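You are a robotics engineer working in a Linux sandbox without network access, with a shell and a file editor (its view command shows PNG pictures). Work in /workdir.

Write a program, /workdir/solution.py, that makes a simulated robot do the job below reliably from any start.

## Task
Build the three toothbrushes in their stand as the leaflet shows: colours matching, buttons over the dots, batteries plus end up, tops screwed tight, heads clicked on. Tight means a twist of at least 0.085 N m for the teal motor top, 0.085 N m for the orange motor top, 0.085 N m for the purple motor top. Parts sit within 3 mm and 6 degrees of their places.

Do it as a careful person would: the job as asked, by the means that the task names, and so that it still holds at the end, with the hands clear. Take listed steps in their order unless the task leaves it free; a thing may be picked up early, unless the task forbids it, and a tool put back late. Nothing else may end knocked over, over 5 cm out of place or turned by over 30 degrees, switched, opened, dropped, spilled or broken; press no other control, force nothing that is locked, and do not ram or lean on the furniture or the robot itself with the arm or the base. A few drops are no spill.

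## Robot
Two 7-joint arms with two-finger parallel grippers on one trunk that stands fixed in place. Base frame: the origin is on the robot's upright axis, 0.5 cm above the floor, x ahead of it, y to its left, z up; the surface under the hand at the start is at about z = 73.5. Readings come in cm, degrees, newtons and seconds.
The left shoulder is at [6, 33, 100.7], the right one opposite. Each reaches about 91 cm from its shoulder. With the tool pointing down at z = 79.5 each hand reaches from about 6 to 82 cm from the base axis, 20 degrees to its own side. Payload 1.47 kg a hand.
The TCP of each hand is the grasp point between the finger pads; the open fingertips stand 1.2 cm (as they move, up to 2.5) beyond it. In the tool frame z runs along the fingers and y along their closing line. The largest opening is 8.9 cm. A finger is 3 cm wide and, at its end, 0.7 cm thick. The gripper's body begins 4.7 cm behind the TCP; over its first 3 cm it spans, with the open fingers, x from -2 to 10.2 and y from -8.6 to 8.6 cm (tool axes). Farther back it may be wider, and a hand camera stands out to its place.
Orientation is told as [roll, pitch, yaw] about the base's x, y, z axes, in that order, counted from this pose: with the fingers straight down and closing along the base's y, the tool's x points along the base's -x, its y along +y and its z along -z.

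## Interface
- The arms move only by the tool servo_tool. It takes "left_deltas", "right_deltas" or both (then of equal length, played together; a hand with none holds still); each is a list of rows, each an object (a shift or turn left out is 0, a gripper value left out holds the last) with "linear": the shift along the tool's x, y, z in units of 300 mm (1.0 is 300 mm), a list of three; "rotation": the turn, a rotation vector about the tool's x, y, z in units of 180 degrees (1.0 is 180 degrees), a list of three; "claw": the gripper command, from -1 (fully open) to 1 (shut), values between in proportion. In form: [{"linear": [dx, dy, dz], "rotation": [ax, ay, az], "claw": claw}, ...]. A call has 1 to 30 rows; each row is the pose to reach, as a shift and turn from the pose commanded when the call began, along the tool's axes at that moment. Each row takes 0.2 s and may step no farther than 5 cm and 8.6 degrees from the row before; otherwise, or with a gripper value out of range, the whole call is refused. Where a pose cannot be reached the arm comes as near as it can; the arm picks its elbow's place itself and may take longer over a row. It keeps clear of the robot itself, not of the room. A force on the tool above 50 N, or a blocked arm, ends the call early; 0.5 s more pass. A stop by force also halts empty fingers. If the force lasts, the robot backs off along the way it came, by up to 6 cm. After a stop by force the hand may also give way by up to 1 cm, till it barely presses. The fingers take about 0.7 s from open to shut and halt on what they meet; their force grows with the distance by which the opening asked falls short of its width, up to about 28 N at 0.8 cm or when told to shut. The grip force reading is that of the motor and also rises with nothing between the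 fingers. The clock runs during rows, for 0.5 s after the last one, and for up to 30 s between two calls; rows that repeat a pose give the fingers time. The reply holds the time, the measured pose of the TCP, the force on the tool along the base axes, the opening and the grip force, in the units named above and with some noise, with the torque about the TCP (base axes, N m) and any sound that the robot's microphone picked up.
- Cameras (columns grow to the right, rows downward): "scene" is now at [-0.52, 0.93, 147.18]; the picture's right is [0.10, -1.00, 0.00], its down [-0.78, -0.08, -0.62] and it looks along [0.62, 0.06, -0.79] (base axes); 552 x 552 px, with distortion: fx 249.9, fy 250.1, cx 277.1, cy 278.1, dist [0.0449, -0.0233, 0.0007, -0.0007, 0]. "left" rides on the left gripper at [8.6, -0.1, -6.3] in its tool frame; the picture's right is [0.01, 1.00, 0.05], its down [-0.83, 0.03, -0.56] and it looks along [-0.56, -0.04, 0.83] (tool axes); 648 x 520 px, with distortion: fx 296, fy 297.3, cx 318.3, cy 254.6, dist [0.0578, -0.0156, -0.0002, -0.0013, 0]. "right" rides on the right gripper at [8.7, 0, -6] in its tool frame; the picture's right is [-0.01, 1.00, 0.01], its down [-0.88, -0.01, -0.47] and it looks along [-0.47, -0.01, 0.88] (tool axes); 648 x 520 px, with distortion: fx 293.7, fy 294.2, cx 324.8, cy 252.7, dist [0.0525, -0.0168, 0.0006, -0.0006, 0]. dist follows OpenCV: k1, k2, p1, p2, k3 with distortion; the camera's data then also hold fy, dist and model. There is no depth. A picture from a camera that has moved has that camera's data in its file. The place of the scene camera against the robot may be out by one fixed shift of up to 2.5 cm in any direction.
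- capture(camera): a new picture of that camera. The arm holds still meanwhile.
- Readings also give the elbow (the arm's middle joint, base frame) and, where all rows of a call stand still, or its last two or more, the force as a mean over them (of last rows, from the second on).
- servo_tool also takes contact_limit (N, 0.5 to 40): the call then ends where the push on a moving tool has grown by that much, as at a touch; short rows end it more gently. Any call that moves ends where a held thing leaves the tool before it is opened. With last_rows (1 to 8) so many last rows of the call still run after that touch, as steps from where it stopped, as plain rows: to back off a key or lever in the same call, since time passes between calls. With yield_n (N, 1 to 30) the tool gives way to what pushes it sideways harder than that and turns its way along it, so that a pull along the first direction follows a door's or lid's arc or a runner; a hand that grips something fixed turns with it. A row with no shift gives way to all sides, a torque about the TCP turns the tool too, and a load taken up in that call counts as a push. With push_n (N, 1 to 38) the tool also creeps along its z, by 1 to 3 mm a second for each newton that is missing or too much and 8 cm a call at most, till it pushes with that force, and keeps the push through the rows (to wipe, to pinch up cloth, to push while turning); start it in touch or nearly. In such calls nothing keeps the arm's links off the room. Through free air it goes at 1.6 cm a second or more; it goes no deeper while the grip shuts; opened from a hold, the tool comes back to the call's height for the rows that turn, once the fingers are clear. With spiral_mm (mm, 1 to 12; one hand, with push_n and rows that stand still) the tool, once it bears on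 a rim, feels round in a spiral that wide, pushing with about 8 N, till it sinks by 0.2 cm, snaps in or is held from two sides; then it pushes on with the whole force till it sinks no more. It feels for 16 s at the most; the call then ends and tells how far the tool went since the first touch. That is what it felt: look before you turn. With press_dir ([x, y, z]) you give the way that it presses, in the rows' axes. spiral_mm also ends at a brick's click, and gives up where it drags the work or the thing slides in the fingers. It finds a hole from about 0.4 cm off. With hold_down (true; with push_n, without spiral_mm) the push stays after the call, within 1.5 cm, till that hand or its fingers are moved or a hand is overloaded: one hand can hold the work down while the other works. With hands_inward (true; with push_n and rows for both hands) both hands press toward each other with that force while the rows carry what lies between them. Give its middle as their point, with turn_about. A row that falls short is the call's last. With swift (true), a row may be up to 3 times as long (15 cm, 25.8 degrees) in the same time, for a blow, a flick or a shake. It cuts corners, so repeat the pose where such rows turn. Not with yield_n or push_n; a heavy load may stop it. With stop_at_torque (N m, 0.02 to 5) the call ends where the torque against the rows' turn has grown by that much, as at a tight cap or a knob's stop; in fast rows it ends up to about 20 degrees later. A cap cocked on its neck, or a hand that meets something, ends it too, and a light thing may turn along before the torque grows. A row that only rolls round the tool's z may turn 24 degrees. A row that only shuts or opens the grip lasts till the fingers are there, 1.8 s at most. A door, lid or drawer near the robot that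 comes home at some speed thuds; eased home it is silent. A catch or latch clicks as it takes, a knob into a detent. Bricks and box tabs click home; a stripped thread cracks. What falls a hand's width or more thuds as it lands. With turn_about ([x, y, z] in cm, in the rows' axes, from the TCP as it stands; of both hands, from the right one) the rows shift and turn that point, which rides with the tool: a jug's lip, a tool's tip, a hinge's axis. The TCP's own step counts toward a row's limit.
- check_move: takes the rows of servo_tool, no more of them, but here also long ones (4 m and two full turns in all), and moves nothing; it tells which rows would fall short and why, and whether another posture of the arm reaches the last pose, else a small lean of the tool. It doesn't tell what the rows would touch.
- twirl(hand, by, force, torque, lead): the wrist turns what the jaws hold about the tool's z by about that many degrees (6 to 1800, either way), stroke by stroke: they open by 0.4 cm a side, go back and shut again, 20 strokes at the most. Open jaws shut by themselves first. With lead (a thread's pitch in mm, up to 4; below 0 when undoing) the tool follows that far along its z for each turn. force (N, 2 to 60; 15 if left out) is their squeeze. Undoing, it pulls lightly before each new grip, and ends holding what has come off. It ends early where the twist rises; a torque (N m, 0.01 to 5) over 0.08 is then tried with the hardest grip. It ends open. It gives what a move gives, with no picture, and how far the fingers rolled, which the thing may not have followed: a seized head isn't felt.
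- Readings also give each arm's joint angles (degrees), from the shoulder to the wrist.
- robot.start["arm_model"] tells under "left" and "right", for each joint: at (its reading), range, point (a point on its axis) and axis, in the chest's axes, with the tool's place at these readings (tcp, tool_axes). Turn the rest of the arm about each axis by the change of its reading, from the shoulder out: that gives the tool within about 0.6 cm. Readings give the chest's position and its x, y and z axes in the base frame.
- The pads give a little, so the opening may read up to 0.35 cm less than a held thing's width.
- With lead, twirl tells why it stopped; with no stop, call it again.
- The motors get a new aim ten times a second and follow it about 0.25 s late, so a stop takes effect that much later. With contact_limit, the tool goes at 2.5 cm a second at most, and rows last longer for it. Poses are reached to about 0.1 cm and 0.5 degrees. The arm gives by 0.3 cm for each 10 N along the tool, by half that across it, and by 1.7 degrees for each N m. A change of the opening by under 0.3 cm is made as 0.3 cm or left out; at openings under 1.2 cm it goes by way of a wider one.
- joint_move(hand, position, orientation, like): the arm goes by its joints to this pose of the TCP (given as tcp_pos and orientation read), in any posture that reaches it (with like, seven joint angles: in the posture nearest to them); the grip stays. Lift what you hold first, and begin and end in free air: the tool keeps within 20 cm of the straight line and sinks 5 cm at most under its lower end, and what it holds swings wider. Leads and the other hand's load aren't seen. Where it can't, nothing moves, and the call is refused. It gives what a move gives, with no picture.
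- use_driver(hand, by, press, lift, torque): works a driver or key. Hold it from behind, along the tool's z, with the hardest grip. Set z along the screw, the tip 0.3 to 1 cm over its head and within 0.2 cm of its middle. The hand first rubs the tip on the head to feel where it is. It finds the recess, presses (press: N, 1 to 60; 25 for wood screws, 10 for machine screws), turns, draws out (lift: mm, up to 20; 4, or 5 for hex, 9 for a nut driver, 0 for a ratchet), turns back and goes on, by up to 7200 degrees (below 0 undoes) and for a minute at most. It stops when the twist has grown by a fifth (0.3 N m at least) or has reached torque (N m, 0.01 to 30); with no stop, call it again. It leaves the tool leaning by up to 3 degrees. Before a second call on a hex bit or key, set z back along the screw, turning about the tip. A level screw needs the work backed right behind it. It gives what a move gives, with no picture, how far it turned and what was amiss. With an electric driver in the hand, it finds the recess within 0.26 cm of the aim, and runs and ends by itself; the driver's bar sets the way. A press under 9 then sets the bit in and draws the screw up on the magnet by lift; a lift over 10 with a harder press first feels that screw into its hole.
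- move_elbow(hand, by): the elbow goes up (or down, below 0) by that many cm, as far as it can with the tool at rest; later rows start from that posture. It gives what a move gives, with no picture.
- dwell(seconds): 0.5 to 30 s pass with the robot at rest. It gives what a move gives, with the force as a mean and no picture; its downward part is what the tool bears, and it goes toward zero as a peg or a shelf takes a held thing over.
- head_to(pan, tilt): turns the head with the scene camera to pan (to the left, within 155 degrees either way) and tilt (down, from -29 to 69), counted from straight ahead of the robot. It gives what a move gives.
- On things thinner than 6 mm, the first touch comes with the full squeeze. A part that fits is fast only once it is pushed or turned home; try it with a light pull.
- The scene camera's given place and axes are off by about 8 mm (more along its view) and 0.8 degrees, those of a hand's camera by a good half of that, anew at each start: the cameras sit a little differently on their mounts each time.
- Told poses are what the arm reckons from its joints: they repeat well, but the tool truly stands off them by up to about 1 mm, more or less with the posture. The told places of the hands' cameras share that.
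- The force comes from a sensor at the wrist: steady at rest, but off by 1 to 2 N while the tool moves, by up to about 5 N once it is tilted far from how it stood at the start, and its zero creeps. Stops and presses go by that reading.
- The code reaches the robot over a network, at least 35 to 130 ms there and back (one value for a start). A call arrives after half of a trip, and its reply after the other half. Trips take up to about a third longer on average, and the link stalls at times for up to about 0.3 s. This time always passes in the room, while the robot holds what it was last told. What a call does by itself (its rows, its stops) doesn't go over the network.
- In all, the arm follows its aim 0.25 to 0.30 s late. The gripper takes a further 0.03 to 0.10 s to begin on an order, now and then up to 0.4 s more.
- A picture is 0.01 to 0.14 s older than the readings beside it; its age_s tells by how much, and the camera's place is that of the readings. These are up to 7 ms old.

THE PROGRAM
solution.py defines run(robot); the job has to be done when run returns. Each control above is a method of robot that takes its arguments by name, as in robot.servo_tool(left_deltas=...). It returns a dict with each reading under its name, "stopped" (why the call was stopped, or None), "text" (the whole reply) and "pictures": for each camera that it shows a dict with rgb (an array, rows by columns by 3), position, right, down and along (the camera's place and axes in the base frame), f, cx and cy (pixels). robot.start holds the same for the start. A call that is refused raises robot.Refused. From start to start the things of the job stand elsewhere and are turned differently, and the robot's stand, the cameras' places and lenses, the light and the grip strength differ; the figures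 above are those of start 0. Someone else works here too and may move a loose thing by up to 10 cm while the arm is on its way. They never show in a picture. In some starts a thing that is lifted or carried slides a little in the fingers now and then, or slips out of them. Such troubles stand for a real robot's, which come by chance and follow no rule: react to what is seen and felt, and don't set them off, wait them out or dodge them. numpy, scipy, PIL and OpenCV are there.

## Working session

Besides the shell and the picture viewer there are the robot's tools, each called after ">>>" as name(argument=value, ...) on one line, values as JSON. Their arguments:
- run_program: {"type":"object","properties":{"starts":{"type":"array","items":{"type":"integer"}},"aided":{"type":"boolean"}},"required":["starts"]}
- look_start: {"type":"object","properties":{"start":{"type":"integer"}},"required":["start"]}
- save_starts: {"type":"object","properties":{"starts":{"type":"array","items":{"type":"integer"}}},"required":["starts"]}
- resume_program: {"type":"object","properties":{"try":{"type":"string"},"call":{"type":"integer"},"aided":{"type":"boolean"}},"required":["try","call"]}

Start 0 reads:
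t: 0.0
left_tcp_pos: [45.79, 27.46, 97.94]
left_orientation: [0.1, 0.0, 0.0]
left_wrist_force: [0.0, 0.0, 0.0]
left_ft_torque: [0.0, 0.0, 0.0]
left_finger_gap: 8.88
left_grip_force: 0.1
left_joint angles: [63.0, -21.3, -49.3, 128.3, -17.5, 66.9, -157.3]
left_elbow: [6.1, 41.4, 129.2]
right_tcp_pos: [45.08, -10.16, 103.05]
right_orientation: [0.0, 0.0, 0.1]
right_wrist_force: [0.0, 0.0, 0.0]
right_ft_torque: [0.0, 0.0, 0.0]
right_finger_gap: 8.88
right_grip_force: 0.1
right_joint angles: [26.7, -5.1, 3.4, 112.1, 0.3, 72.9, -150.1]
right_elbow: [8.21, -31.49, 130.29]
chest position: [-0.02, -0.01, 100.7]
chest axes: [[1.0, 0.0005, 0.0], [-0.0005, 1.0, 0.0], [0.0, 0.0, 1.0]]
head pan, tilt: [5.5, 51.8]
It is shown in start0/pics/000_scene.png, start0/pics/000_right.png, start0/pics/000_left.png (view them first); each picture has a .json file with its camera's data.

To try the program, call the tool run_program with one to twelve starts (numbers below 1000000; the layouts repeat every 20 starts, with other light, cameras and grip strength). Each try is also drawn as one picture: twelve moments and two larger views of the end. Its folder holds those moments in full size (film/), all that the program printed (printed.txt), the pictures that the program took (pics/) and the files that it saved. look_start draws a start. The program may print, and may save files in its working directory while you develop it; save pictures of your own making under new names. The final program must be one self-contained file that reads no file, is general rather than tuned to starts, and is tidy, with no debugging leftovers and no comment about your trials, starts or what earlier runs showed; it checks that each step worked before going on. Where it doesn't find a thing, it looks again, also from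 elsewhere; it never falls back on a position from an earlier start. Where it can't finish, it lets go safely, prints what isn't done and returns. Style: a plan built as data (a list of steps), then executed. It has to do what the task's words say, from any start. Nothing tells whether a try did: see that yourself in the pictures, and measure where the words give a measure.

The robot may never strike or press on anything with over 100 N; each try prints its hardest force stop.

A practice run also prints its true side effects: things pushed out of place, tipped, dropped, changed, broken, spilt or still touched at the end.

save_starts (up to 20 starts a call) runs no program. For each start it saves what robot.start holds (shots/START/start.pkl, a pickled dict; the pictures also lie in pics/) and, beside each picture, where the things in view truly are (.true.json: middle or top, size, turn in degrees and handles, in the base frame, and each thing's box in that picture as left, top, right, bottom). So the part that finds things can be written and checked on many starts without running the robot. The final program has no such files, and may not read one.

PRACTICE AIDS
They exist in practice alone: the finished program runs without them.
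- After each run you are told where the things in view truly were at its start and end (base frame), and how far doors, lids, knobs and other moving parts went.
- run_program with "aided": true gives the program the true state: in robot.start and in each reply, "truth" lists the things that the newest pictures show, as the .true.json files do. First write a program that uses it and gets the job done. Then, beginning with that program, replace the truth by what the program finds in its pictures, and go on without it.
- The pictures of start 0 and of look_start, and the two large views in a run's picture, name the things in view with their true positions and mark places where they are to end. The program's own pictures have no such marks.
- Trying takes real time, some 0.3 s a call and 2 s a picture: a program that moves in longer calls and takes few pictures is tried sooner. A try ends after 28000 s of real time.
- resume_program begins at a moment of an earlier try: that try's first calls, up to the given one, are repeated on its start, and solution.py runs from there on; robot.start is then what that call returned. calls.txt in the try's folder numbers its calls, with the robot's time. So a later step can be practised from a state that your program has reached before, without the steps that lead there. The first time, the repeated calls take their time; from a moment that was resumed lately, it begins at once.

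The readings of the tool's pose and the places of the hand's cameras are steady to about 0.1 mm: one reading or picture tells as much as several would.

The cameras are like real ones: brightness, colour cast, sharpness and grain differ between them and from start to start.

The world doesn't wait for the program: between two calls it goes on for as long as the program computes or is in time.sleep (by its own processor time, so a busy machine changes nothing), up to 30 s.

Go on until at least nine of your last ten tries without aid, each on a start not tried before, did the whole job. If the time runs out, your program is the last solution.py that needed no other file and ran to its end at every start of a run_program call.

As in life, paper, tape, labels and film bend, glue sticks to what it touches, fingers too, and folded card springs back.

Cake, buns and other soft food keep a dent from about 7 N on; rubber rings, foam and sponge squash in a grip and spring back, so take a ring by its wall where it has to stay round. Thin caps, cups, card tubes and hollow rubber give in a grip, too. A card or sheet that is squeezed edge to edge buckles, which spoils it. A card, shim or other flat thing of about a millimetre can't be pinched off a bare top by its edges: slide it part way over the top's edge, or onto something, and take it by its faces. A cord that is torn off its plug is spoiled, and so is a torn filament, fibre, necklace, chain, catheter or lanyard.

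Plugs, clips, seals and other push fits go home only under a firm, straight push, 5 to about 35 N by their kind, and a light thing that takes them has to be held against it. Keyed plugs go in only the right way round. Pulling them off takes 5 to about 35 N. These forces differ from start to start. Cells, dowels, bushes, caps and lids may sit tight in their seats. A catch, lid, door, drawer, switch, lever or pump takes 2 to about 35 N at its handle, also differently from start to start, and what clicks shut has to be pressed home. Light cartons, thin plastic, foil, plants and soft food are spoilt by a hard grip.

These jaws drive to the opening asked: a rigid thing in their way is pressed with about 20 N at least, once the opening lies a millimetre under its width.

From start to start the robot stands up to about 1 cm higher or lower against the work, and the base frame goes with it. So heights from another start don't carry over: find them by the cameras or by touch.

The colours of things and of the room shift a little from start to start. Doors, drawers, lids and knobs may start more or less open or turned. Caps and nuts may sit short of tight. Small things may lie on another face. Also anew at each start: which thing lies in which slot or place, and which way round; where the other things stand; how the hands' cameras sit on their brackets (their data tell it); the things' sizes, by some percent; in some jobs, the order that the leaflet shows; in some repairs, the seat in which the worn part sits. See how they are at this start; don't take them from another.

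```bash
cd /workdir; ls -laR . | head -50; cat start0/pics/*.json; nproc; free -g; python3 -c "import cv2, scipy, numpy; print(cv2.__version__, scipy.__version__, numpy.__version__)"; pip list 2>/dev/null
```

```text
.:
total 16
drwxr-xr-x  4 agent agent 4096 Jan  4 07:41 .
drwxr-xr-x 22 root  root  4096 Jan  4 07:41 ..
drwxr-xr-x  2 agent agent 4096 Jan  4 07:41 pics
drwxr-xr-x  3 agent agent 4096 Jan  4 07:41 start0

./pics:
total 8
drwxr-xr-x 2 agent agent 4096 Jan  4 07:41 .
drwxr-xr-x 4 agent agent 4096 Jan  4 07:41 ..

./start0:
total 12
drwxr-xr-x 3 agent agent 4096 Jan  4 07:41 .
drwxr-xr-x 4 agent agent 4096 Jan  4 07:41 ..
drwxr-xr-x 2 agent agent 4096 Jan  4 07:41 pics

./start0/pics:
total 1272
drwxr-xr-x 2 agent agent   4096 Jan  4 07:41 .
drwxr-xr-x 3 agent agent   4096 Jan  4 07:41 ..
-rw-r--r-- 1 agent agent    277 Jan  1  1970 000_left.json
-rw-r--r-- 1 agent agent 423637 Jan  1  1970 000_left.png
-rw-r--r-- 1 agent agent    276 Jan  1  1970 000_right.json
-rw-r--r-- 1 agent agent 445771 Jan  1  1970 000_right.png
-rw-r--r-- 1 agent agent    270 Jan  1  1970 000_scene.json
-rw-r--r-- 1 agent agent 409192 Jan  1  1970 000_scene.png
{"position": [37.21, 27.33, 104.2], "right": [-0.0089, 0.9989, -0.0468], "down": [0.8288, 0.0336, 0.5585], "along": [0.5595, -0.0338, -0.8282], "f": 296.0, "cx": 318.3, "cy": 254.6, "fy": 297.3, "dist": [0.0578, -0.0156, -0.0002, -0.0013, 0], "model": "radial", "age_s": 0.105}{"position": [36.38, -10.17, 109.11], "right": [0.0084, 0.9999, -0.0088], "down": [0.884, -0.0033, 0.4675], "along": [0.4674, -0.0118, -0.884], "f": 293.7, "cx": 324.8, "cy": 252.7, "fy": 294.2, "dist": [0.0525, -0.0168, 0.0006, -0.0006, 0], "model": "radial", "age_s": 0.109}{"position": [-0.52, 0.93, 147.18], "right": [0.097, -0.9953, 0.0], "down": [-0.7825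, -0.0763, -0.618], "along": [0.6151, 0.06, -0.7862], "f": 249.9, "cx": 277.1, "cy": 278.1, "fy": 250.1, "dist": [0.0449, -0.0233, 0.0007, -0.0007, 0], "model": "radial", "age_s": 0.097}2
               total        used        free      shared  buff/cache   available
Mem:               3           0           3           0           0           3
Swap:              0           0           0
4.12.0 1.16.1 2.3.5
```

View /workdir/start0/pics/000_scene.png

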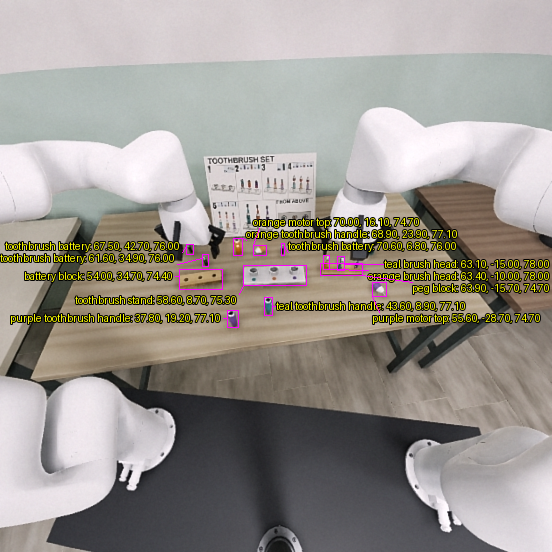

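View /workdir/start0/pics/000_right.png

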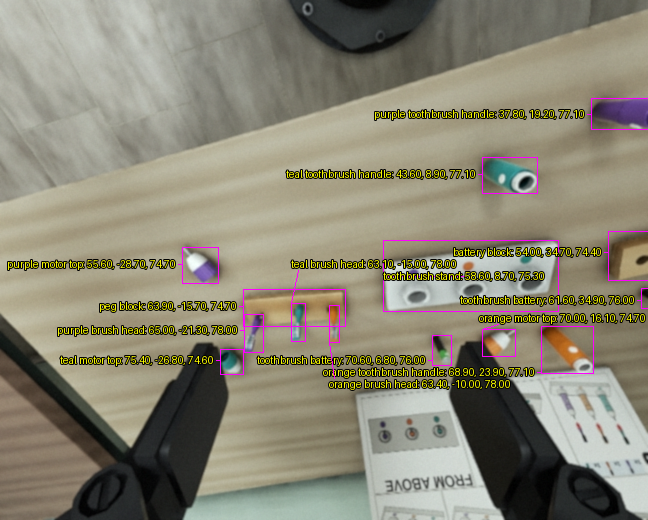

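View /workdir/start0/pics/000_left.png

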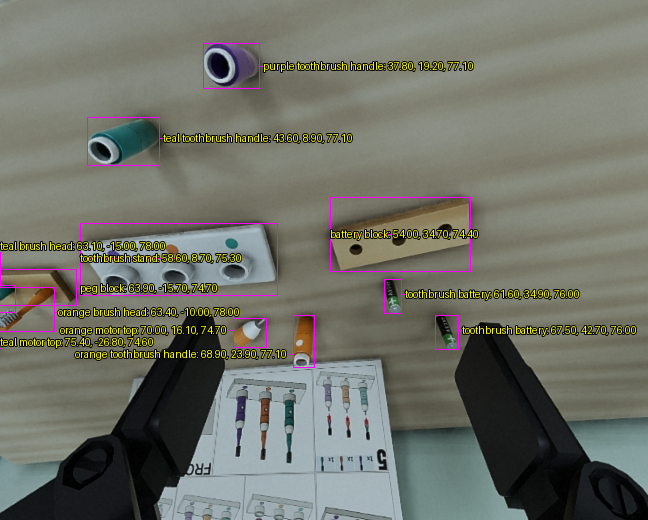

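>>> save_starts(starts=[0,1,2,3,4,5,6,7,8,9,10,11,12,13,14,15,16,17,18,19])

```text
shots/0: start.pkl, pics/000_scene.true.json, pics/000_right.true.json, pics/000_left.true.json
shots/1: start.pkl, pics/000_scene.true.json, pics/000_right.true.json, pics/000_left.true.json
shots/2: start.pkl, pics/000_scene.true.json, pics/000_right.true.json, pics/000_left.true.json
shots/3: start.pkl, pics/000_scene.true.json, pics/000_right.true.json, pics/000_left.true.json
shots/4: start.pkl, pics/000_scene.true.json, pics/000_right.true.json, pics/000_left.true.json
shots/5: start.pkl, pics/000_scene.true.json, pics/000_right.true.json, pics/000_left.true.json
shots/6: start.pkl, pics/000_scene.true.json, pics/000_right.true.json, pics/000_left.true.json
shots/7: start.pkl, pics/000_scene.true.json, pics/000_right.true.json, pics/000_left.true.json
shots/8: start.pkl, pics/000_scene.true.json, pics/000_right.true.json, pics/000_left.true.json
shots/9: start.pkl, pics/000_scene.true.json, pics/000_right.true.json, pics/000_left.true.json
shots/10: start.pkl, pics/000_scene.true.json, pics/000_right.true.json, pics/000_left.true.json
shots/11: start.pkl, pics/000_scene.true.json, pics/000_right.true.json, pics/000_left.true.json
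shots/12: start.pkl, pics/000_scene.true.json, pics/000_right.true.json, pics/000_left.true.json
shots/13: start.pkl, pics/000_scene.true.json, pics/000_right.true.json, pics/000_left.true.json
shots/14: start.pkl, pics/000_scene.true.json, pics/000_right.true.json, pics/000_left.true.json
shots/15: start.pkl, pics/000_scene.true.json, pics/000_right.true.json, pics/000_left.true.json
shots/16: start.pkl, pics/000_scene.true.json, pics/000_right.true.json, pics/000_left.true.json
shots/17: start.pkl, pics/000_scene.true.json, pics/000_right.true.json, pics/000_left.true.json
shots/18: start.pkl, pics/000_scene.true.json, pics/000_right.true.json, pics/000_left.true.json
shots/19: start.pkl, pics/000_scene.true.json, pics/000_right.true.json, pics/000_left.true.json
```

>>> look_start(start=1)

```text
t: 0.0
left_tcp_pos: [44.52, 26.28, 99.84]
left_orientation: [0.1, -0.1, 0.0]
left_wrist_force: [0.0, 0.0, 0.0]
left_ft_torque: [0.0, 0.0, 0.0]
left_finger_gap: 8.88
left_grip_force: 0.1
left_joint angles: [52.9, -21.2, -37.9, 128.1, -13.8, 69.4, -158.2]
left_elbow: [4.49, 40.31, 129.51]
right_tcp_pos: [44.16, -13.86, 103.12]
right_orientation: [0.0, 0.0, 0.0]
right_wrist_force: [0.0, 0.0, 0.0]
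right_ft_torque: [0.0, 0.0, 0.0]
right_finger_gap: 8.88
right_grip_force: 0.1
right_joint angles: [65.1, -12.4, -34.9, 117.0, -7.4, 73.4, -147.1]
right_elbow: [7.79, -36.2, 130.2]
chest position: [-0.0, -0.02, 100.69]
chest axes: [[1.0, 0.0, 0.0], [0.0, 1.0, 0.0], [0.0, 0.0, 1.0]]
head pan, tilt: [3.6, 50.4]
pictures: runs/002_start1/pics/000_scene.png, runs/002_start1/pics/000_right.png, runs/002_start1/pics/000_left.png
```

```bash
cd /workdir; ls shots/0/pics; cat shots/0/pics/000_scene.true.json; echo; python3 -c "
import pickle
d=pickle.load(open('shots/0/start.pkl','rb'))
for k,v in d.items():
    if k=='pictures':
        for c,p in v.items(): print(c,{a:(b if a!='rgb' else b.shape) for a,b in p.items()})
    else: print(k,repr(v))
"
```

```text
000_left.json
000_left.png
000_left.true.json
000_right.json
000_right.png
000_right.true.json
000_scene.json
000_scene.png
000_scene.true.json
{"time_s": 0.0, "things": [{"name": "toothbrush stand", "centre": [58.6, 8.7, 75.3], "size": [22.4, 7.8, 3.5], "yaw": -81.0, "tilt": 0, "foot_top_z": [73.5, 77.0], "box": [243, 265, 306, 285]}, {"name": "teal toothbrush handle", "centre": [43.6, 8.9, 77.1], "size": [2.4, 2.4, 7.2], "yaw": 4.0, "tilt": 0, "foot_top_z": [73.5, 80.7], "box": [264, 297, 272, 315]}, {"name": "toothbrush battery", "centre": [61.6, 34.9, 76.0], "size": [1.4, 1.4, 4.9], "yaw": -151.0, "tilt": 0, "foot_top_z": [73.5, 78.4], "box": [202, 254, 208, 266]}, {"name": "orange toothbrush handle", "centre": [68.9, 23.9, 77.1], "size": [2.4, 2.4, 7.2], "yaw": -70.0, "tilt": 0, "foot_top_z": [73.5, 80.7], "box": [233, 238, 242, 255]}, {"name": "toothbrush battery", "centre": [67.5, 42.7, 76.0], "size": [1.4, 1.4, 4.9], "yaw": 0.0, "tilt": 0, "foot_top_z": [73.5, 78.4], "box": [186, 244, 193, 254]}, {"name": "purple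 toothbrush handle", "centre": [37.8, 19.2, 77.1], "size": [2.4, 2.4, 7.2], "yaw": 69.0, "tilt": 0, "foot_top_z": [73.5, 80.7], "box": [227, 310, 238, 327]}, {"name": "toothbrush battery", "centre": [70.6, 6.8, 76.0], "size": [1.4, 1.4, 4.9], "yaw": -31.0, "tilt": 0, "foot_top_z": [73.5, 78.4], "box": [281, 243, 284, 255]}, {"name": "teal motor top", "centre": [75.4, -26.8, 74.6], "size": [2.5, 2.5, 5.4], "yaw": 76.0, "tilt": 99, "foot_top_z": [72.8, 76.5]}, {"name": "teal brush head", "centre": [63.1, -15.0, 78.0], "size": [1.3, 1.7, 6.7], "yaw": -80.0, "tilt": 0, "foot_top_z": [74.7, 81.4], "box": [337, 256, 344, 270]}, {"name": "orange motor top", "centre": [70.0, 16.1, 74.7], "size": [2.5, 2.5, 5.4], "yaw": 131.0, "tilt": 99, "foot_top_z": [73.0, 76.3], "box": [253, 245, 266, 255]}, {"name": "orange brush head", "centre": [63.4, -10.0, 78.0], "size": [1.3, 1.7, 6.7], "yaw": -90.0, "tilt": 0, "foot_top_z": [74.7, 81.4], "box": [323, 255, 329, 269]}, {"name": "purple motor top", "centre": [55.6, -28.7, 74.7], "size": [2.5, 2.5, 5.4], "yaw": -143.0, "tilt": 99, "foot_top_z": [73.0, 76.3], "box": [372, 282, 386, 296]}, {"name": "purple brush head", "centre": [65.0, -21.3, 78.0], "size": [1.3, 1.7, 6.7], "yaw": -99.0, "tilt": 0, "foot_top_z": [74.7, 81.4]}, {"name": "battery block", "centre": [54.0, 34.7, 74.4], "size": [14.6, 4.9, 1.8], "yaw": -73.0, "tilt": 0, "foot_top_z": [73.5, 75.3], "box": [179, 269, 222, 289]}, {"name": "peg block", "centre": [63.9, -15.7, 74.7], "size": [14.8, 4.9, 2.4], "yaw": -85.0, "tilt": 0, "foot_top_z": [73.5, 75.9], "box": [320, 263, 362, 275]}]}
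stopped None
text 't: 0.0\nleft_tcp_pos: [45.79, 27.46, 97.94]\nleft_orientation: [0.1, 0.0, 0.0]\nleft_wrist_force: [0.0, 0.0, 0.0]\nleft_ft_torque: [0.0, 0.0, 0.0]\nleft_finger_gap: 8.88\nleft_grip_force: 0.1\nleft_joint angles: [63.0, -21.3, -49.3, 128.3, -17.5, 66.9, -157.3]\nleft_elbow: [6.1, 41.4, 129.2]\nright_tcp_pos: [45.08, -10.16, 103.05]\nright_orientation: [0.0, 0.0, 0.1]\nright_wrist_force: [0.0, 0.0, 0.0]\nright_ft_torque: [0.0, 0.0, 0.0]\nright_finger_gap: 8.88\nright_grip_force: 0.1\nright_joint angles: [26.7, -5.1, 3.4, 112.1, 0.3, 72.9, -150.1]\nright_elbow: [8.21, -31.49, 130.29]\nchest position: [-0.02, -0.01, 100.7]\nchest axes: [[1.0, 0.0005, 0.0], [-0.0005, 1.0, 0.0], [0.0, 0.0, 1.0]]\nhead pan, tilt: [5.5, 51.8]'
t 0.0
left_tcp_pos [45.79, 27.46, 97.94]
left_orientation [0.1, 0.0, 0.0]
left_wrist_force [0.0, 0.0, 0.0]
left_ft_torque [0.0, 0.0, 0.0]
left_finger_gap 8.88
left_grip_force 0.1
left_joint angles [63.0, -21.3, -49.3, 128.3, -17.5, 66.9, -157.3]
left_elbow [6.1, 41.4, 129.2]
right_tcp_pos [45.08, -10.16, 103.05]
right_orientation [0.0, 0.0, 0.1]
right_wrist_force [0.0, 0.0, 0.0]
right_ft_torque [0.0, 0.0, 0.0]
right_finger_gap 8.88
right_grip_force 0.1
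right_joint angles [26.7, -5.1, 3.4, 112.1, 0.3, 72.9, -150.1]
right_elbow [8.21, -31.49, 130.29]
chest position [-0.02, -0.01, 100.7]
chest axes [[1.0, 0.0005, 0.0], [-0.0005, 1.0, 0.0], [0.0, 0.0, 1.0]]
head pan, tilt [5.5, 51.8]
scene {'position': array([ -0.52,   0.93, 147.18]), 'right': array([ 0.097 , -0.9953,  0.    ]), 'down': array([-0.7825, -0.0763, -0.618 ]), 'along': array([ 0.6151,  0.06  , -0.7862]), 'f': 249.9, 'cx': 277.1, 'cy': 278.1, 'fy': 250.1, 'dist': array([ 0.0449, -0.0233,  0.0007, -0.0007,  0.    ]), 'model': 'radial', 'age_s': 0.097, 'rgb': (552, 552, 3)}
right {'position': array([ 36.38, -10.17, 109.11]), 'right': array([ 0.0084,  0.9999, -0.0088]), 'down': array([ 0.884 , -0.0033,  0.4675]), 'along': array([ 0.4674, -0.0118, -0.884 ]), 'f': 293.7, 'cx': 324.8, 'cy': 252.7, 'fy': 294.2, 'dist': array([ 0.0525, -0.0168,  0.0006, -0.0006,  0.    ]), 'model': 'radial', 'age_s': 0.109, 'rgb': (520, 648, 3)}
left {'position': array([ 37.21,  27.33, 104.2 ]), 'right': array([-0.0089,  0.9989, -0.0468]), 'down': array([0.8288, 0.0336, 0.5585]), 'along': array([ 0.5595, -0.0338, -0.8282]), 'f': 296.0, 'cx': 318.3, 'cy': 254.6, 'fy': 297.3, 'dist': array([ 0.0578, -0.0156, -0.0002, -0.0013,  0.    ]), 'model': 'radial', 'age_s': 0.105, 'rgb': (520, 648, 3)}
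arm_model {'left': {'at': [62.97, -21.27, -49.34, 128.33, -17.49, 66.92, -157.31], 'range': [[-175.0, 175.0], [-116.0, 118.0], [-175.0, 175.0], [-3.0, 181.0], [-175.0, 175.0], [-95.0, 178.0], [-175.0, 175.0]], 'point': [[6.0, 33.0, 0.0], [6.0, 33.0, 0.0], [1.17, 42.47, 27.3], [6.17, 41.44, 28.55], [38.81, 30.33, 21.9], [38.81, 30.33, 21.9], [45.82, 27.41, 12.2]], 'axis': [[0.0, 0.0, -1.0], [0.8908, 0.4545, 0.0], [0.1649, -0.3231, -0.9319], [0.2591, 0.9258, -0.2752], [-0.8488, 0.3542, 0.3925], [0.3856, 0.9227, 0.0012], [0.0001, -0.0014, 1.0]], 'slides': [False, False, False, False, False, False, False], 'tcp': [45.82, 27.43, -2.78], 'tool_axes': [[-1.0, -0.0001, 0.0001], [-0.0001, 1.0, 0.0014], [-0.0001, 0.0014, -1.0]]}, 'right': {'at': [26.71, -5.1, 3.43, 112.14, 0.33, 72.94, -150.08], 'range': [[-175.0, 175.0], [-116.0, 118.0], [-175.0, 175.0], [-3.0, 181.0], [-175.0, 175.0], [-95.0, 178.0], [-175.0, 175.0]], 'point': [[6.0, -33.0, 0.0], [6.0, -33.0, 0.0], [3.67, -34.17, 29.18], [8.2, -31.54, 29.65], [38.49, -13.98, 27.02], [38.49, -13.98, 27.02], [45.07, -10.18, 17.32]], 'axis': [[0.0, 0.0, 1.0], [-0.4495, 0.8933, 0.0], [-0.0794, -0.0399, 0.996], [-0.5019, 0.8649, -0.0053], [0.8277, 0.4785, -0.2932], [-0.5004, 0.8658, 0.0003], [0.0, 0.0003, -1.0]], 'slides': [False, False, False, False, False, False, False], 'tcp': [45.07, -10.17, 2.34], 'tool_axes': [[-1.0, -0.0018, 0.0], [-0.0018, 1.0, 0.0003], [0.0, 0.0003, -1.0]]}}
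```

View /workdir/runs/002_start1/pics/000_scene.png

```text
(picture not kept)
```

View /workdir/runs/002_start1/pics/000_right.png

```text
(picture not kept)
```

```bash
cd /workdir; cat > tab.py <<'E'
import json,glob,pickle
for s in range(20):
    T={}
    for c in ['scene','left','right']:
        for t in json.load(open(f'shots/{s}/pics/000_{c}.true.json'))['things']:
            T[(t['name'],tuple(t['centre']))]=t
    d=pickle.load(open(f'shots/{s}/start.pkl','rb'))
    print('---',s,d['left_tcp_pos'],d['right_tcp_pos'],d['head pan, tilt'])
    for k in sorted(T,key=lambda k:k[0].split()[-1]):
        t=T[k]; print('  ',t['name'].replace('toothbrush ',''),*t['centre'],'|',*t['size'],'|',t['yaw'],t['tilt'],{a:b for a,b in t.items() if a not in('name','centre','size','yaw','tilt','foot_top_z','box')} or '')
E
python3 tab.py | head -100
python3 -c "
import cv2,numpy as np,pickle
ims=[]
for s in range(20):
    d=pickle.load(open(f'shots/{s}/start.pkl','rb'))
    im=d['pictures']['scene']['rgb'][130:380,90:460,::-1].copy()
    cv2.putText(im,str(s),(5,20),0,0.7,(0,0,255),2)
    ims.append(im)
cv2.imwrite('pics/all.png',np.vstack([np.hstack(ims[i*4:i*4+4]) for i in range(5)]))
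"
```

```text
--- 0 [45.79, 27.46, 97.94] [45.08, -10.16, 103.05] [5.5, 51.8]
   battery 61.6 34.9 76.0 | 1.4 1.4 4.9 | -151.0 0 
   battery 67.5 42.7 76.0 | 1.4 1.4 4.9 | 0.0 0 
   battery 70.6 6.8 76.0 | 1.4 1.4 4.9 | -31.0 0 
   battery block 54.0 34.7 74.4 | 14.6 4.9 1.8 | -73.0 0 
   peg block 63.9 -15.7 74.7 | 14.8 4.9 2.4 | -85.0 0 
   teal handle 43.6 8.9 77.1 | 2.4 2.4 7.2 | 4.0 0 
   orange handle 68.9 23.9 77.1 | 2.4 2.4 7.2 | -70.0 0 
   purple handle 37.8 19.2 77.1 | 2.4 2.4 7.2 | 69.0 0 
   teal brush head 63.1 -15.0 78.0 | 1.3 1.7 6.7 | -80.0 0 
   orange brush head 63.4 -10.0 78.0 | 1.3 1.7 6.7 | -90.0 0 
   purple brush head 65.0 -21.3 78.0 | 1.3 1.7 6.7 | -99.0 0 
   stand 58.6 8.7 75.3 | 22.4 7.8 3.5 | -81.0 0 
   teal motor top 75.4 -26.8 74.6 | 2.5 2.5 5.4 | 76.0 99 
   orange motor top 70.0 16.1 74.7 | 2.5 2.5 5.4 | 131.0 99 
   purple motor top 55.6 -28.7 74.7 | 2.5 2.5 5.4 | -143.0 99 
--- 1 [44.52, 26.28, 99.84] [44.16, -13.86, 103.12] [3.6, 50.4]
   battery 54.4 46.2 77.0 | 1.4 1.4 5.0 | 26.0 0 
   battery 37.7 19.9 77.0 | 1.4 1.4 5.0 | 50.0 0 
   battery 40.4 27.2 77.0 | 1.4 1.4 5.0 | 9.0 0 
   battery block 55.5 33.6 75.4 | 14.9 5.0 1.8 | -100.0 0 
   peg block 46.6 -21.7 75.7 | 15.6 5.2 2.4 | -110.0 0 
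   teal handle 45.9 35.9 78.2 | 2.5 2.5 7.4 | -178.0 0 
   orange handle 69.2 27.3 78.2 | 2.5 2.5 7.4 | 119.0 0 
   purple handle 42.0 -4.6 78.2 | 2.5 2.5 7.4 | -76.0 0 
   teal brush head 48.3 -18.1 79.1 | 1.3 1.7 6.9 | -102.0 0 
   orange brush head 46.5 -26.6 79.1 | 1.3 1.7 6.9 | -106.0 0 
   purple brush head 45.2 -23.4 79.1 | 1.3 1.7 6.9 | -107.0 0 
   stand 56.6 14.8 76.3 | 22.9 8.0 3.6 | 167.0 0 
   teal motor top 60.1 5.2 75.7 | 2.5 2.5 5.5 | -105.0 99 
   orange motor top 49.8 -4.5 75.7 | 2.5 2.5 5.5 | 166.0 99 
   purple motor top 66.4 -33.3 75.7 | 2.5 2.5 5.5 | 47.0 99 
--- 2 [49.17, 8.54, 106.37] [44.59, -41.92, 103.1] [-13.3, 55.6]
   battery 40.2 6.6 75.7 | 1.4 1.4 5.0 | -43.0 0 
   battery 38.7 -5.8 75.7 | 1.4 1.4 5.0 | 120.0 0 
   battery 54.1 21.3 75.7 | 1.4 1.4 5.0 | -39.0 0 
   peg block 47.4 -40.4 74.5 | 15.2 5.1 2.6 | -103.0 0 
   battery block 55.1 6.5 74.1 | 14.8 4.9 1.8 | 135.0 180 
   teal handle 33.1 -3.5 76.8 | 2.5 2.5 7.3 | -103.0 0 
   orange handle 41.3 -26.9 76.8 | 2.5 2.5 7.3 | -54.0 0 
   purple handle 58.8 23.8 76.8 | 2.5 2.5 7.3 | -54.0 0 
   teal brush head 46.5 -42.6 77.8 | 1.3 1.7 6.8 | -114.0 0 
   orange brush head 44.7 -45.4 77.8 | 1.3 1.7 6.8 | -101.0 0 
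   purple brush head 47.2 -35.5 77.8 | 1.3 1.7 6.8 | -91.0 0 
   stand 56.9 -9.4 75.0 | 22.8 7.9 3.6 | 178.0 0 
   teal motor top 58.4 -42.3 74.3 | 2.5 2.5 5.4 | 82.0 99 
   orange motor top 51.1 -28.1 74.3 | 2.5 2.5 5.4 | 176.0 99 
   purple motor top 47.9 -56.8 74.3 | 2.5 2.5 5.4 | 136.0 99 
--- 3 [43.64, 15.4, 104.27] [54.78, -34.87, 100.38] [-0.8, 56.1]
   battery 77.3 26.5 75.7 | 1.3 1.3 4.7 | 139.0 0 
   battery 45.7 19.0 75.7 | 1.3 1.3 4.7 | -175.0 0 
   battery 71.4 10.9 75.7 | 1.3 1.3 4.7 | 158.0 0 
   peg block 58.8 -27.0 74.5 | 15.1 5.0 2.4 | -123.0 0 
   battery block 65.7 21.8 74.2 | 14.1 4.7 1.7 | -54.0 0 
   teal handle 52.0 13.5 76.8 | 2.4 2.4 7.0 | -5.0 0 
   orange handle 48.1 34.2 76.8 | 2.4 2.4 7.0 | 156.0 0 
   purple handle 76.2 22.0 76.8 | 2.4 2.4 7.0 | -155.0 0 
   teal brush head 60.9 -20.9 77.7 | 1.2 1.7 6.5 | -126.0 0 
   orange brush head 59.6 -25.0 77.7 | 1.2 1.7 6.5 | -128.0 0 
   purple brush head 55.7 -28.7 77.7 | 1.2 1.7 6.5 | -127.0 0 
   stand 53.3 -8.6 75.1 | 21.7 7.5 3.4 | -14.0 0 
   teal motor top 39.6 -35.0 74.4 | 2.4 2.4 5.2 | 174.0 99 
   orange motor top 45.0 -28.2 74.5 | 2.4 2.4 5.2 | 148.0 99 
   purple motor top 76.5 -11.7 74.5 | 2.4 2.4 5.2 | 142.0 99 
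--- 4 [41.65, 20.28, 103.3] [41.22, -21.22, 105.38] [-2.7, 49.6]
   battery 66.0 0.4 77.4 | 1.5 1.5 5.4 | -125.0 0 
   battery 70.0 23.7 77.4 | 1.5 1.5 5.4 | 94.0 0 
   battery 59.8 36.3 77.4 | 1.5 1.5 5.4 | 87.0 0 
   peg block 54.8 -29.7 76.0 | 15.5 5.2 2.5 | -74.0 0 
   battery block 62.6 22.9 75.6 | 16.0 5.3 1.9 | -65.0 0 
   teal handle 63.2 -16.4 78.6 | 2.7 2.7 7.9 | 119.0 0 
   orange handle 50.9 25.2 78.6 | 2.7 2.7 7.9 | -35.0 0 
   purple handle 61.6 7.5 78.6 | 2.7 2.7 7.9 | 41.0 0 
   teal brush head 51.2 -24.5 79.6 | 1.4 1.9 7.4 | -87.0 0 
   orange brush head 57.7 -34.5 79.6 | 1.4 1.9 7.4 | -36.0 0 
   purple brush head 52.7 -29.8 79.6 | 1.4 1.9 7.4 | -69.0 0 
   stand 47.4 -4.5 76.6 | 24.5 8.5 3.8 | 101.0 0 
   teal motor top 42.2 -37.4 75.9 | 2.7 2.7 5.9 | 172.0 99 
   orange motor top 44.6 -26.3 75.9 | 2.7 2.7 5.9 | 171.0 99 
   purple motor top 71.9 -16.5 75.9 | 2.7 2.7 5.9 | -97.0 99 
--- 5 [44.66, 12.08, 101.82] [51.87, -34.93, 99.53] [2.4, 53.5]
   battery 31.6 31.8 75.6 | 1.4 1.4 5.2 | -45.0 0 
   battery 25.6 11.5 75.6 | 1.4 1.4 5.2 | 179.0 0 
   battery 37.5 16.1 75.6 | 1.4 1.4 5.2 | 80.0 0 
   peg block 51.4 -28.2 74.2 | 14.7 4.9 2.4 | -113.0 0 
   battery block 54.1 16.4 73.9 | 15.5 5.2 1.9 | -81.0 0 
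   teal handle 43.6 26.6 76.8 | 2.6 2.6 7.6 | -9.0 0 
   orange handle 32.5 19.0 76.8 | 2.6 2.6 7.6 | -7.0 0 
   purple handle 36.3 24.2 76.8 | 2.6 2.6 7.6 | -38.0 0 
   teal brush head 51.2 -28.1 77.7 | 1.3 1.8 7.1 | -113.0 0 
   orange brush head 53.1 -25.5 77.7 | 1.3 1.8 7.1 | -108.0 0 
   purple brush head 51.3 -31.6 77.7 | 1.3 1.8 7.1 | -131.0 0 
   leaflet 72.5 1.5 86.3 | 42.0 19.3 26.5 | -90.0 0 
   stand 34.1 -11.9 74.9 | 23.8 8.3 3.7 | -52.0 0 
   teal motor top 32.7 -31.0 74.2 | 2.6 2.6 5.7 | -135.0 99 
   orange motor top 53.9 -4.1 74.2 | 2.6 2.6 5.7 | -127.0 99 
   purple motor top 53.1 -15.7 74.2 | 2.6 2.6 5.7 | -110.0 99 
--- 6 [44.18, 13.62, 99.86] [45.85, -23.14, 103.03] [-1.2, 50.9]
   battery 48.6 4.7 76.5 | 1.4 1.4 5.0 | 96.0 0 
   battery 39.9 27.9 76.5 | 1.4 1.4 5.0 | 18.0 0 Traceback (most recent call last):
  File "/workdir/tab.py", line 10, in <module>
    t=T[k]; print('  ',t['name'].replace('toothbrush ',''),*t['centre'],'|',*t['size'],'|',t['yaw'],t['tilt'],{a:b for a,b in t.items() if a not in('name','centre','size','yaw','tilt','foot_top_z','box')} or '')
            ~~~~~^^^^^^^^^^^^^^^^^^^^^^^^^^^^^^^^^^^^^^^^^^^^^^^^^^^^^^^^^^^^^^^^^^^^^^^^^^^^^^^^^^^^^^^^^^^^^^^^^^^^^^^^^^^^^^^^^^^^^^^^^^^^^^^^^^^^^^^^^^^^^^^^^^^^^^^^^^^^^^^^^^^^^^^^^^^^^^^^^^^^^^^^^^^^^^^^^^
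BrokenPipeError: [Errno 32] Broken pipe
```

View /workdir/pics/all.png

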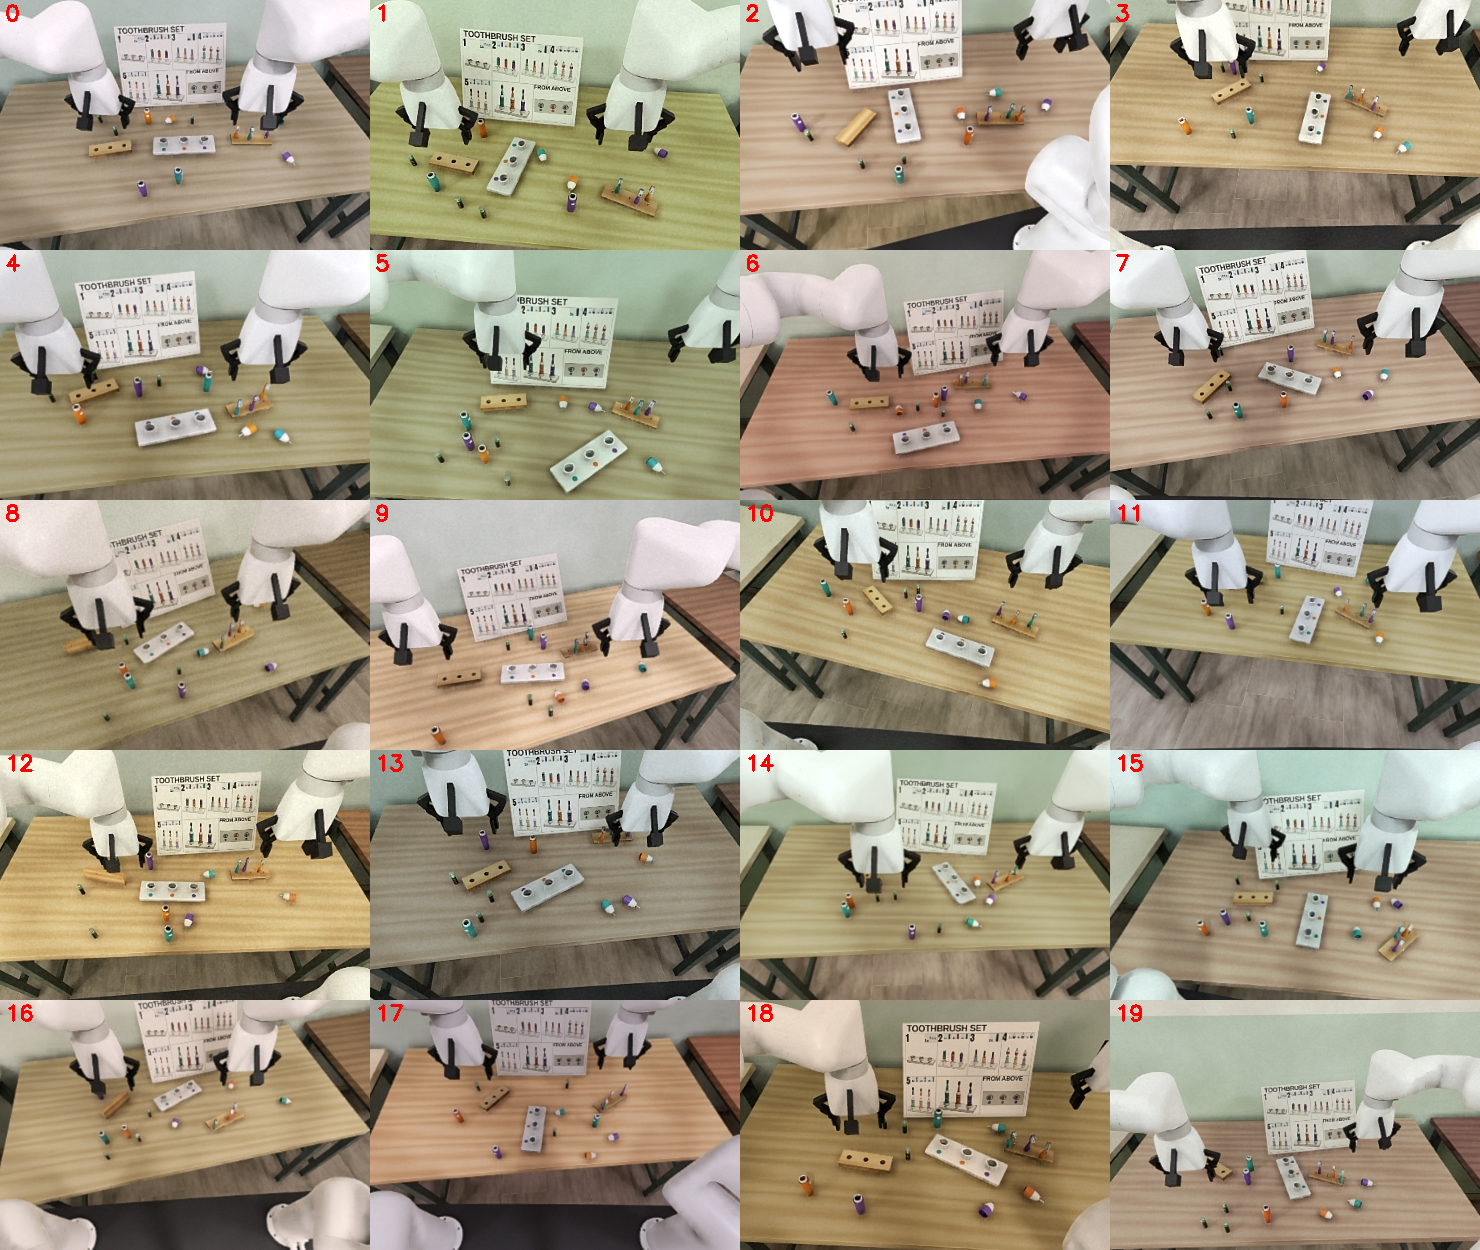

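```bash
cd /workdir; cat > tab2.py <<'E'
import json,glob,pickle,collections,numpy as np
A=collections.defaultdict(list)
for s in range(20):
    T={}
    for c in ['scene','left','right']:
        for t in json.load(open(f'shots/{s}/pics/000_{c}.true.json'))['things']:
            T[(t['name'],tuple(t['centre']))]=t
    L=list(T.values())
    for t in L:
        n=t['name'].split()[-1] if 'block' not in t['name'] else t['name']
        A[n].append(t['centre']+t['size']+[t['yaw'],t['tilt'],s])
    sm=[t for t in L if t['name'].split()[-1] in('battery','handle','top')]
    hd=[t for t in L if t['name'].split()[-1] in('head',)]
    md=lambda X:min((round(np.hypot(*(np.array(a['centre'])-b['centre'])[:2]),1),a['name'].split()[-1],b['name'].split()[-1]) for a in X for b in X if a is not b)
    st=[t for t in L if 'stand' in t['name']][0]
    lf=[t for t in L if 'leaflet' in t['name']]
    print(s,len(sm),len(hd),*md(sm),md(hd)[0],'stand',st['centre'],st['yaw'],st['size'],st['foot_top_z'][0], [(l['centre'],l['yaw']) for l in lf])
np.set_printoptions(suppress=True,precision=1,linewidth=150)
for n,v in A.items():
    v=np.array(v); print(n,len(v),v.min(0)[:6],v.max(0)[:6],collections.Counter(v[:,7].tolist()))
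E
python3 tab2.py
```

```text
0 9 3 7.9 handle top 5.0 stand [58.6, 8.7, 75.3] -81.0 [22.4, 7.8, 3.5] 73.5 []
1 9 3 7.8 battery battery 3.5 stand [56.6, 14.8, 76.3] 167.0 [22.9, 8.0, 3.6] 74.5 []
2 9 3 5.3 battery handle 3.3 stand [56.9, -9.4, 75.0] 178.0 [22.8, 7.9, 3.6] 73.2 []
3 9 3 4.6 battery handle 4.3 stand [53.3, -8.6, 75.1] -14.0 [21.7, 7.5, 3.4] 73.4 []
4 9 3 8.4 battery handle 5.5 stand [47.4, -4.5, 76.6] 101.0 [24.5, 8.5, 3.8] 74.7 []
5 9 3 5.8 battery handle 3.2 stand [34.1, -11.9, 74.9] -52.0 [23.8, 8.3, 3.7] 73.0 [([72.5, 1.5, 86.3], -90.0)]
6 9 3 4.7 handle handle 3.1 stand [36.5, 1.4, 75.8] 104.0 [22.8, 7.9, 3.6] 74.0 [([80.8, -11.5, 87.3], -77.0)]
7 9 3 9.7 battery handle 3.2 stand [57.9, 1.8, 76.1] 69.0 [22.5, 7.8, 3.5] 74.3 []
8 9 3 4.7 handle handle 4.1 stand [61.0, -3.1, 74.9] -61.0 [22.2, 7.7, 3.5] 73.1 []
9 9 3 7.4 battery top 3.4 stand [62.0, 0.1, 75.4] -92.0 [23.1, 8.0, 3.6] 73.6 []
10 9 3 5.2 battery battery 5.6 stand [45.6, -10.2, 75.9] 72.0 [22.3, 7.7, 3.5] 74.2 []
11 9 3 6.4 battery handle 4.2 stand [61.6, -7.0, 76.1] -18.0 [22.8, 7.9, 3.6] 74.4 []
12 9 3 7.5 handle handle 3.3 stand [51.8, -1.4, 75.3] -96.0 [24.3, 8.4, 3.8] 73.4 []
13 9 3 5.0 battery handle 5.7 stand [49.6, -0.9, 76.2] 118.0 [24.5, 8.5, 3.8] 74.3 [([86.1, -9.1, 87.6], -86.0)]
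14 9 3 4.1 handle handle 5.9 stand [67.2, -14.8, 76.1] -155.0 [22.3, 7.8, 3.5] 74.4 []
15 9 3 6.8 top top 2.7 stand [46.8, 7.5, 75.2] -1.0 [22.1, 7.7, 3.5] 73.5 [([77.6, 14.6, 86.8], -73.0)]
16 9 3 5.0 battery handle 3.8 stand [62.7, -0.9, 75.2] -60.0 [21.3, 7.4, 3.3] 73.5 []
17 9 3 8.4 handle top 5.3 stand [46.0, 7.0, 76.0] 175.0 [21.4, 7.5, 3.4] 74.4 [([86.2, 5.0, 87.6], -88.0)]
18 9 3 6.9 battery battery 4.5 stand [49.8, -20.4, 76.2] -125.0 [23.9, 8.3, 3.7] 74.4 [([77.3, -24.3, 87.6], -94.0)]
19 9 3 7.6 handle handle 3.8 stand [71.8, -5.1, 75.1] 12.0 [23.1, 8.0, 3.6] 73.3 [([97.6, -16.1, 86.6], -88.0)]
stand 20 [ 34.1 -20.4  74.9  21.3   7.4   3.3] [71.8 14.8 76.6 24.5  8.5  3.8] Counter({0.0: 20})
handle 60 [ 32.5 -26.9  76.7   2.3   2.3   6.9] [86.4 42.1 78.6  2.7  2.7  7.9] Counter({0.0: 60})
battery 60 [25.6 -7.7 75.6  1.3  1.3  4.7] [77.3 46.2 77.4  1.5  1.5  5.4] Counter({0.0: 60})
top 60 [ 32.6 -56.8  74.2   2.4   2.4   5.1] [82.3 16.1 75.9  2.7  2.7  5.9] Counter({99.0: 60})
head 60 [ 39.1 -45.4  77.7   1.2   1.6   6.4] [ 76.8 -10.   79.6   1.4   1.9   7.4] Counter({0.0: 60})
battery block 18 [50.8  6.5 73.9 13.9  4.6  1.7] [80.2 34.7 76.  16.   5.3  1.9] Counter({0.0: 14, 90.0: 3, 180.0: 1})
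peg block 19 [ 42.6 -40.5  74.2  14.1   4.7   2.3] [ 72.6 -15.7  76.   16.2   5.4   2.6] Counter({0.0: 19})
leaflet 7 [ 72.5 -24.3  86.3  42.   19.3  26.5] [97.6 14.6 87.6 42.  19.3 26.5] Counter({0.0: 7})
```

```bash
cd /workdir; mkdir -p dev; cat > dev/lib0.py <<'E'
import numpy as np, cv2, pickle
from scipy.spatial.transform import Rotation as Rot
R0=np.diag([-1.,1.,-1.])
def rpy2R(o): return Rot.from_euler('xyz',o,degrees=True).as_matrix()@R0
def R2rpy(R): return Rot.from_matrix(R@R0).as_euler('xyz',degrees=True)
def rz(a): return Rot.from_euler('z',a,degrees=True).as_matrix()
def ry(a): return Rot.from_euler('y',a,degrees=True).as_matrix()
def rx(a): return Rot.from_euler('x',a,degrees=True).as_matrix()
def ori(yaw,pitch=0): return rz(yaw)@ry(pitch)@R0
class Bot:
    def __init__(s,robot):
        s.r=robot; s.last=robot.start; s.n=0
    def pose(s,h): return np.array(s.last[h+'_tcp_pos']),rpy2R(s.last[h+'_orientation'])
    def call(s,name,**k):
        s.last=getattr(s.r,name)(**k); s.n+=1
        if s.last.get('stopped'): print('STOP',s.n,name,s.last['stopped'])
        return s.last
    def show(s,h,tag=''):
        l=s.last; print(s.n,tag,l['t'],*[l[h+'_'+k] for k in('tcp_pos','orientation','wrist_force','ft_torque','finger_gap','grip_force')],{k:v for k,v in l.items() if 'sound' in k or 'heard' in k})
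    def move(s,h,p,R=None,step=3.0,rstep=8.0,claw=None,hold=0,**k):
        while True:
            p0,Ra=s.pose(h)
            if R is None: R=Ra
            d=Ra.T@(np.array(p)-p0); w=Rot.from_matrix(Ra.T@R).as_rotvec(degrees=True)
            n=int(max(1,np.ceil(np.linalg.norm(d)/step),np.ceil(np.linalg.norm(w)/rstep)))
            m=min(n,30-hold)
            rows=[dict(linear=list(d*min(i,m)/n/30),rotation=list(w*min(i,m)/n/180)) for i in range(1,m+1+hold)]
            if claw is not None: rows[0]['claw']=claw
            r=s.call('servo_tool',**{h+'_deltas':rows},**k)
            if m==n or r['stopped']: return r
    def grip(s,h,gap):
        return s.call('servo_tool',**{h+'_deltas':[dict(claw=float(np.clip(1-2*gap/8.88,-1,1)))]})
E
cat dev/lib0.py > solution.py; cat >> solution.py <<'E'
def run(robot):
    b=Bot(robot)
    print([k for k in robot.start]); print(robot.start.get('truth'))
    print([a for a in dir(robot) if not a.startswith('_')])
    # leaflet
    r=b.move('right',[70,8,92],ori(10,-35)); print(r['text']); print(list(r), list(r['pictures']))
    b.call('capture',camera='right')
    b.move('right',[76,0,92],ori(10,-35)); b.call('capture',camera='right')
    b.move('right',[58.6,8.7,84],ori(0,0)); b.call('capture',camera='right')
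    b.move('right',[62,8.7,88],ori(0,28)); b.call('capture',camera='right')
    b.move('right',[63.5,-15.5,86],ori(0,0)); b.call('capture',camera='right')
    b.move('right',[63.5,-15.5,86],ori(60,0)); b.call('capture',camera='right')
    b.move('right',[55.6,-28.7,86],ori(0,0));
    b.move('right',[55.6,-28.7,78],ori(0,0)); b.call('capture',camera='right')
    b.move('right',[55.6,-28.7,78],ori(-50,0)); b.call('capture',camera='right');b.show('right'); print(b.last['right_joint angles'])
    b.move('left',[43.6,8.9,84],ori(-40,0)); b.call('capture',camera='left')
    b.move('left',[43.6,8.9,90],ori(0,0));
    b.move('left',[61.6,34.9,90],ori(0,0));
    b.move('left',[61.6,34.9,81],ori(0,0)); r=b.call('capture',camera='left'); print(r['text']); print(r.get('truth'))
E
```

```text
(no output)
```

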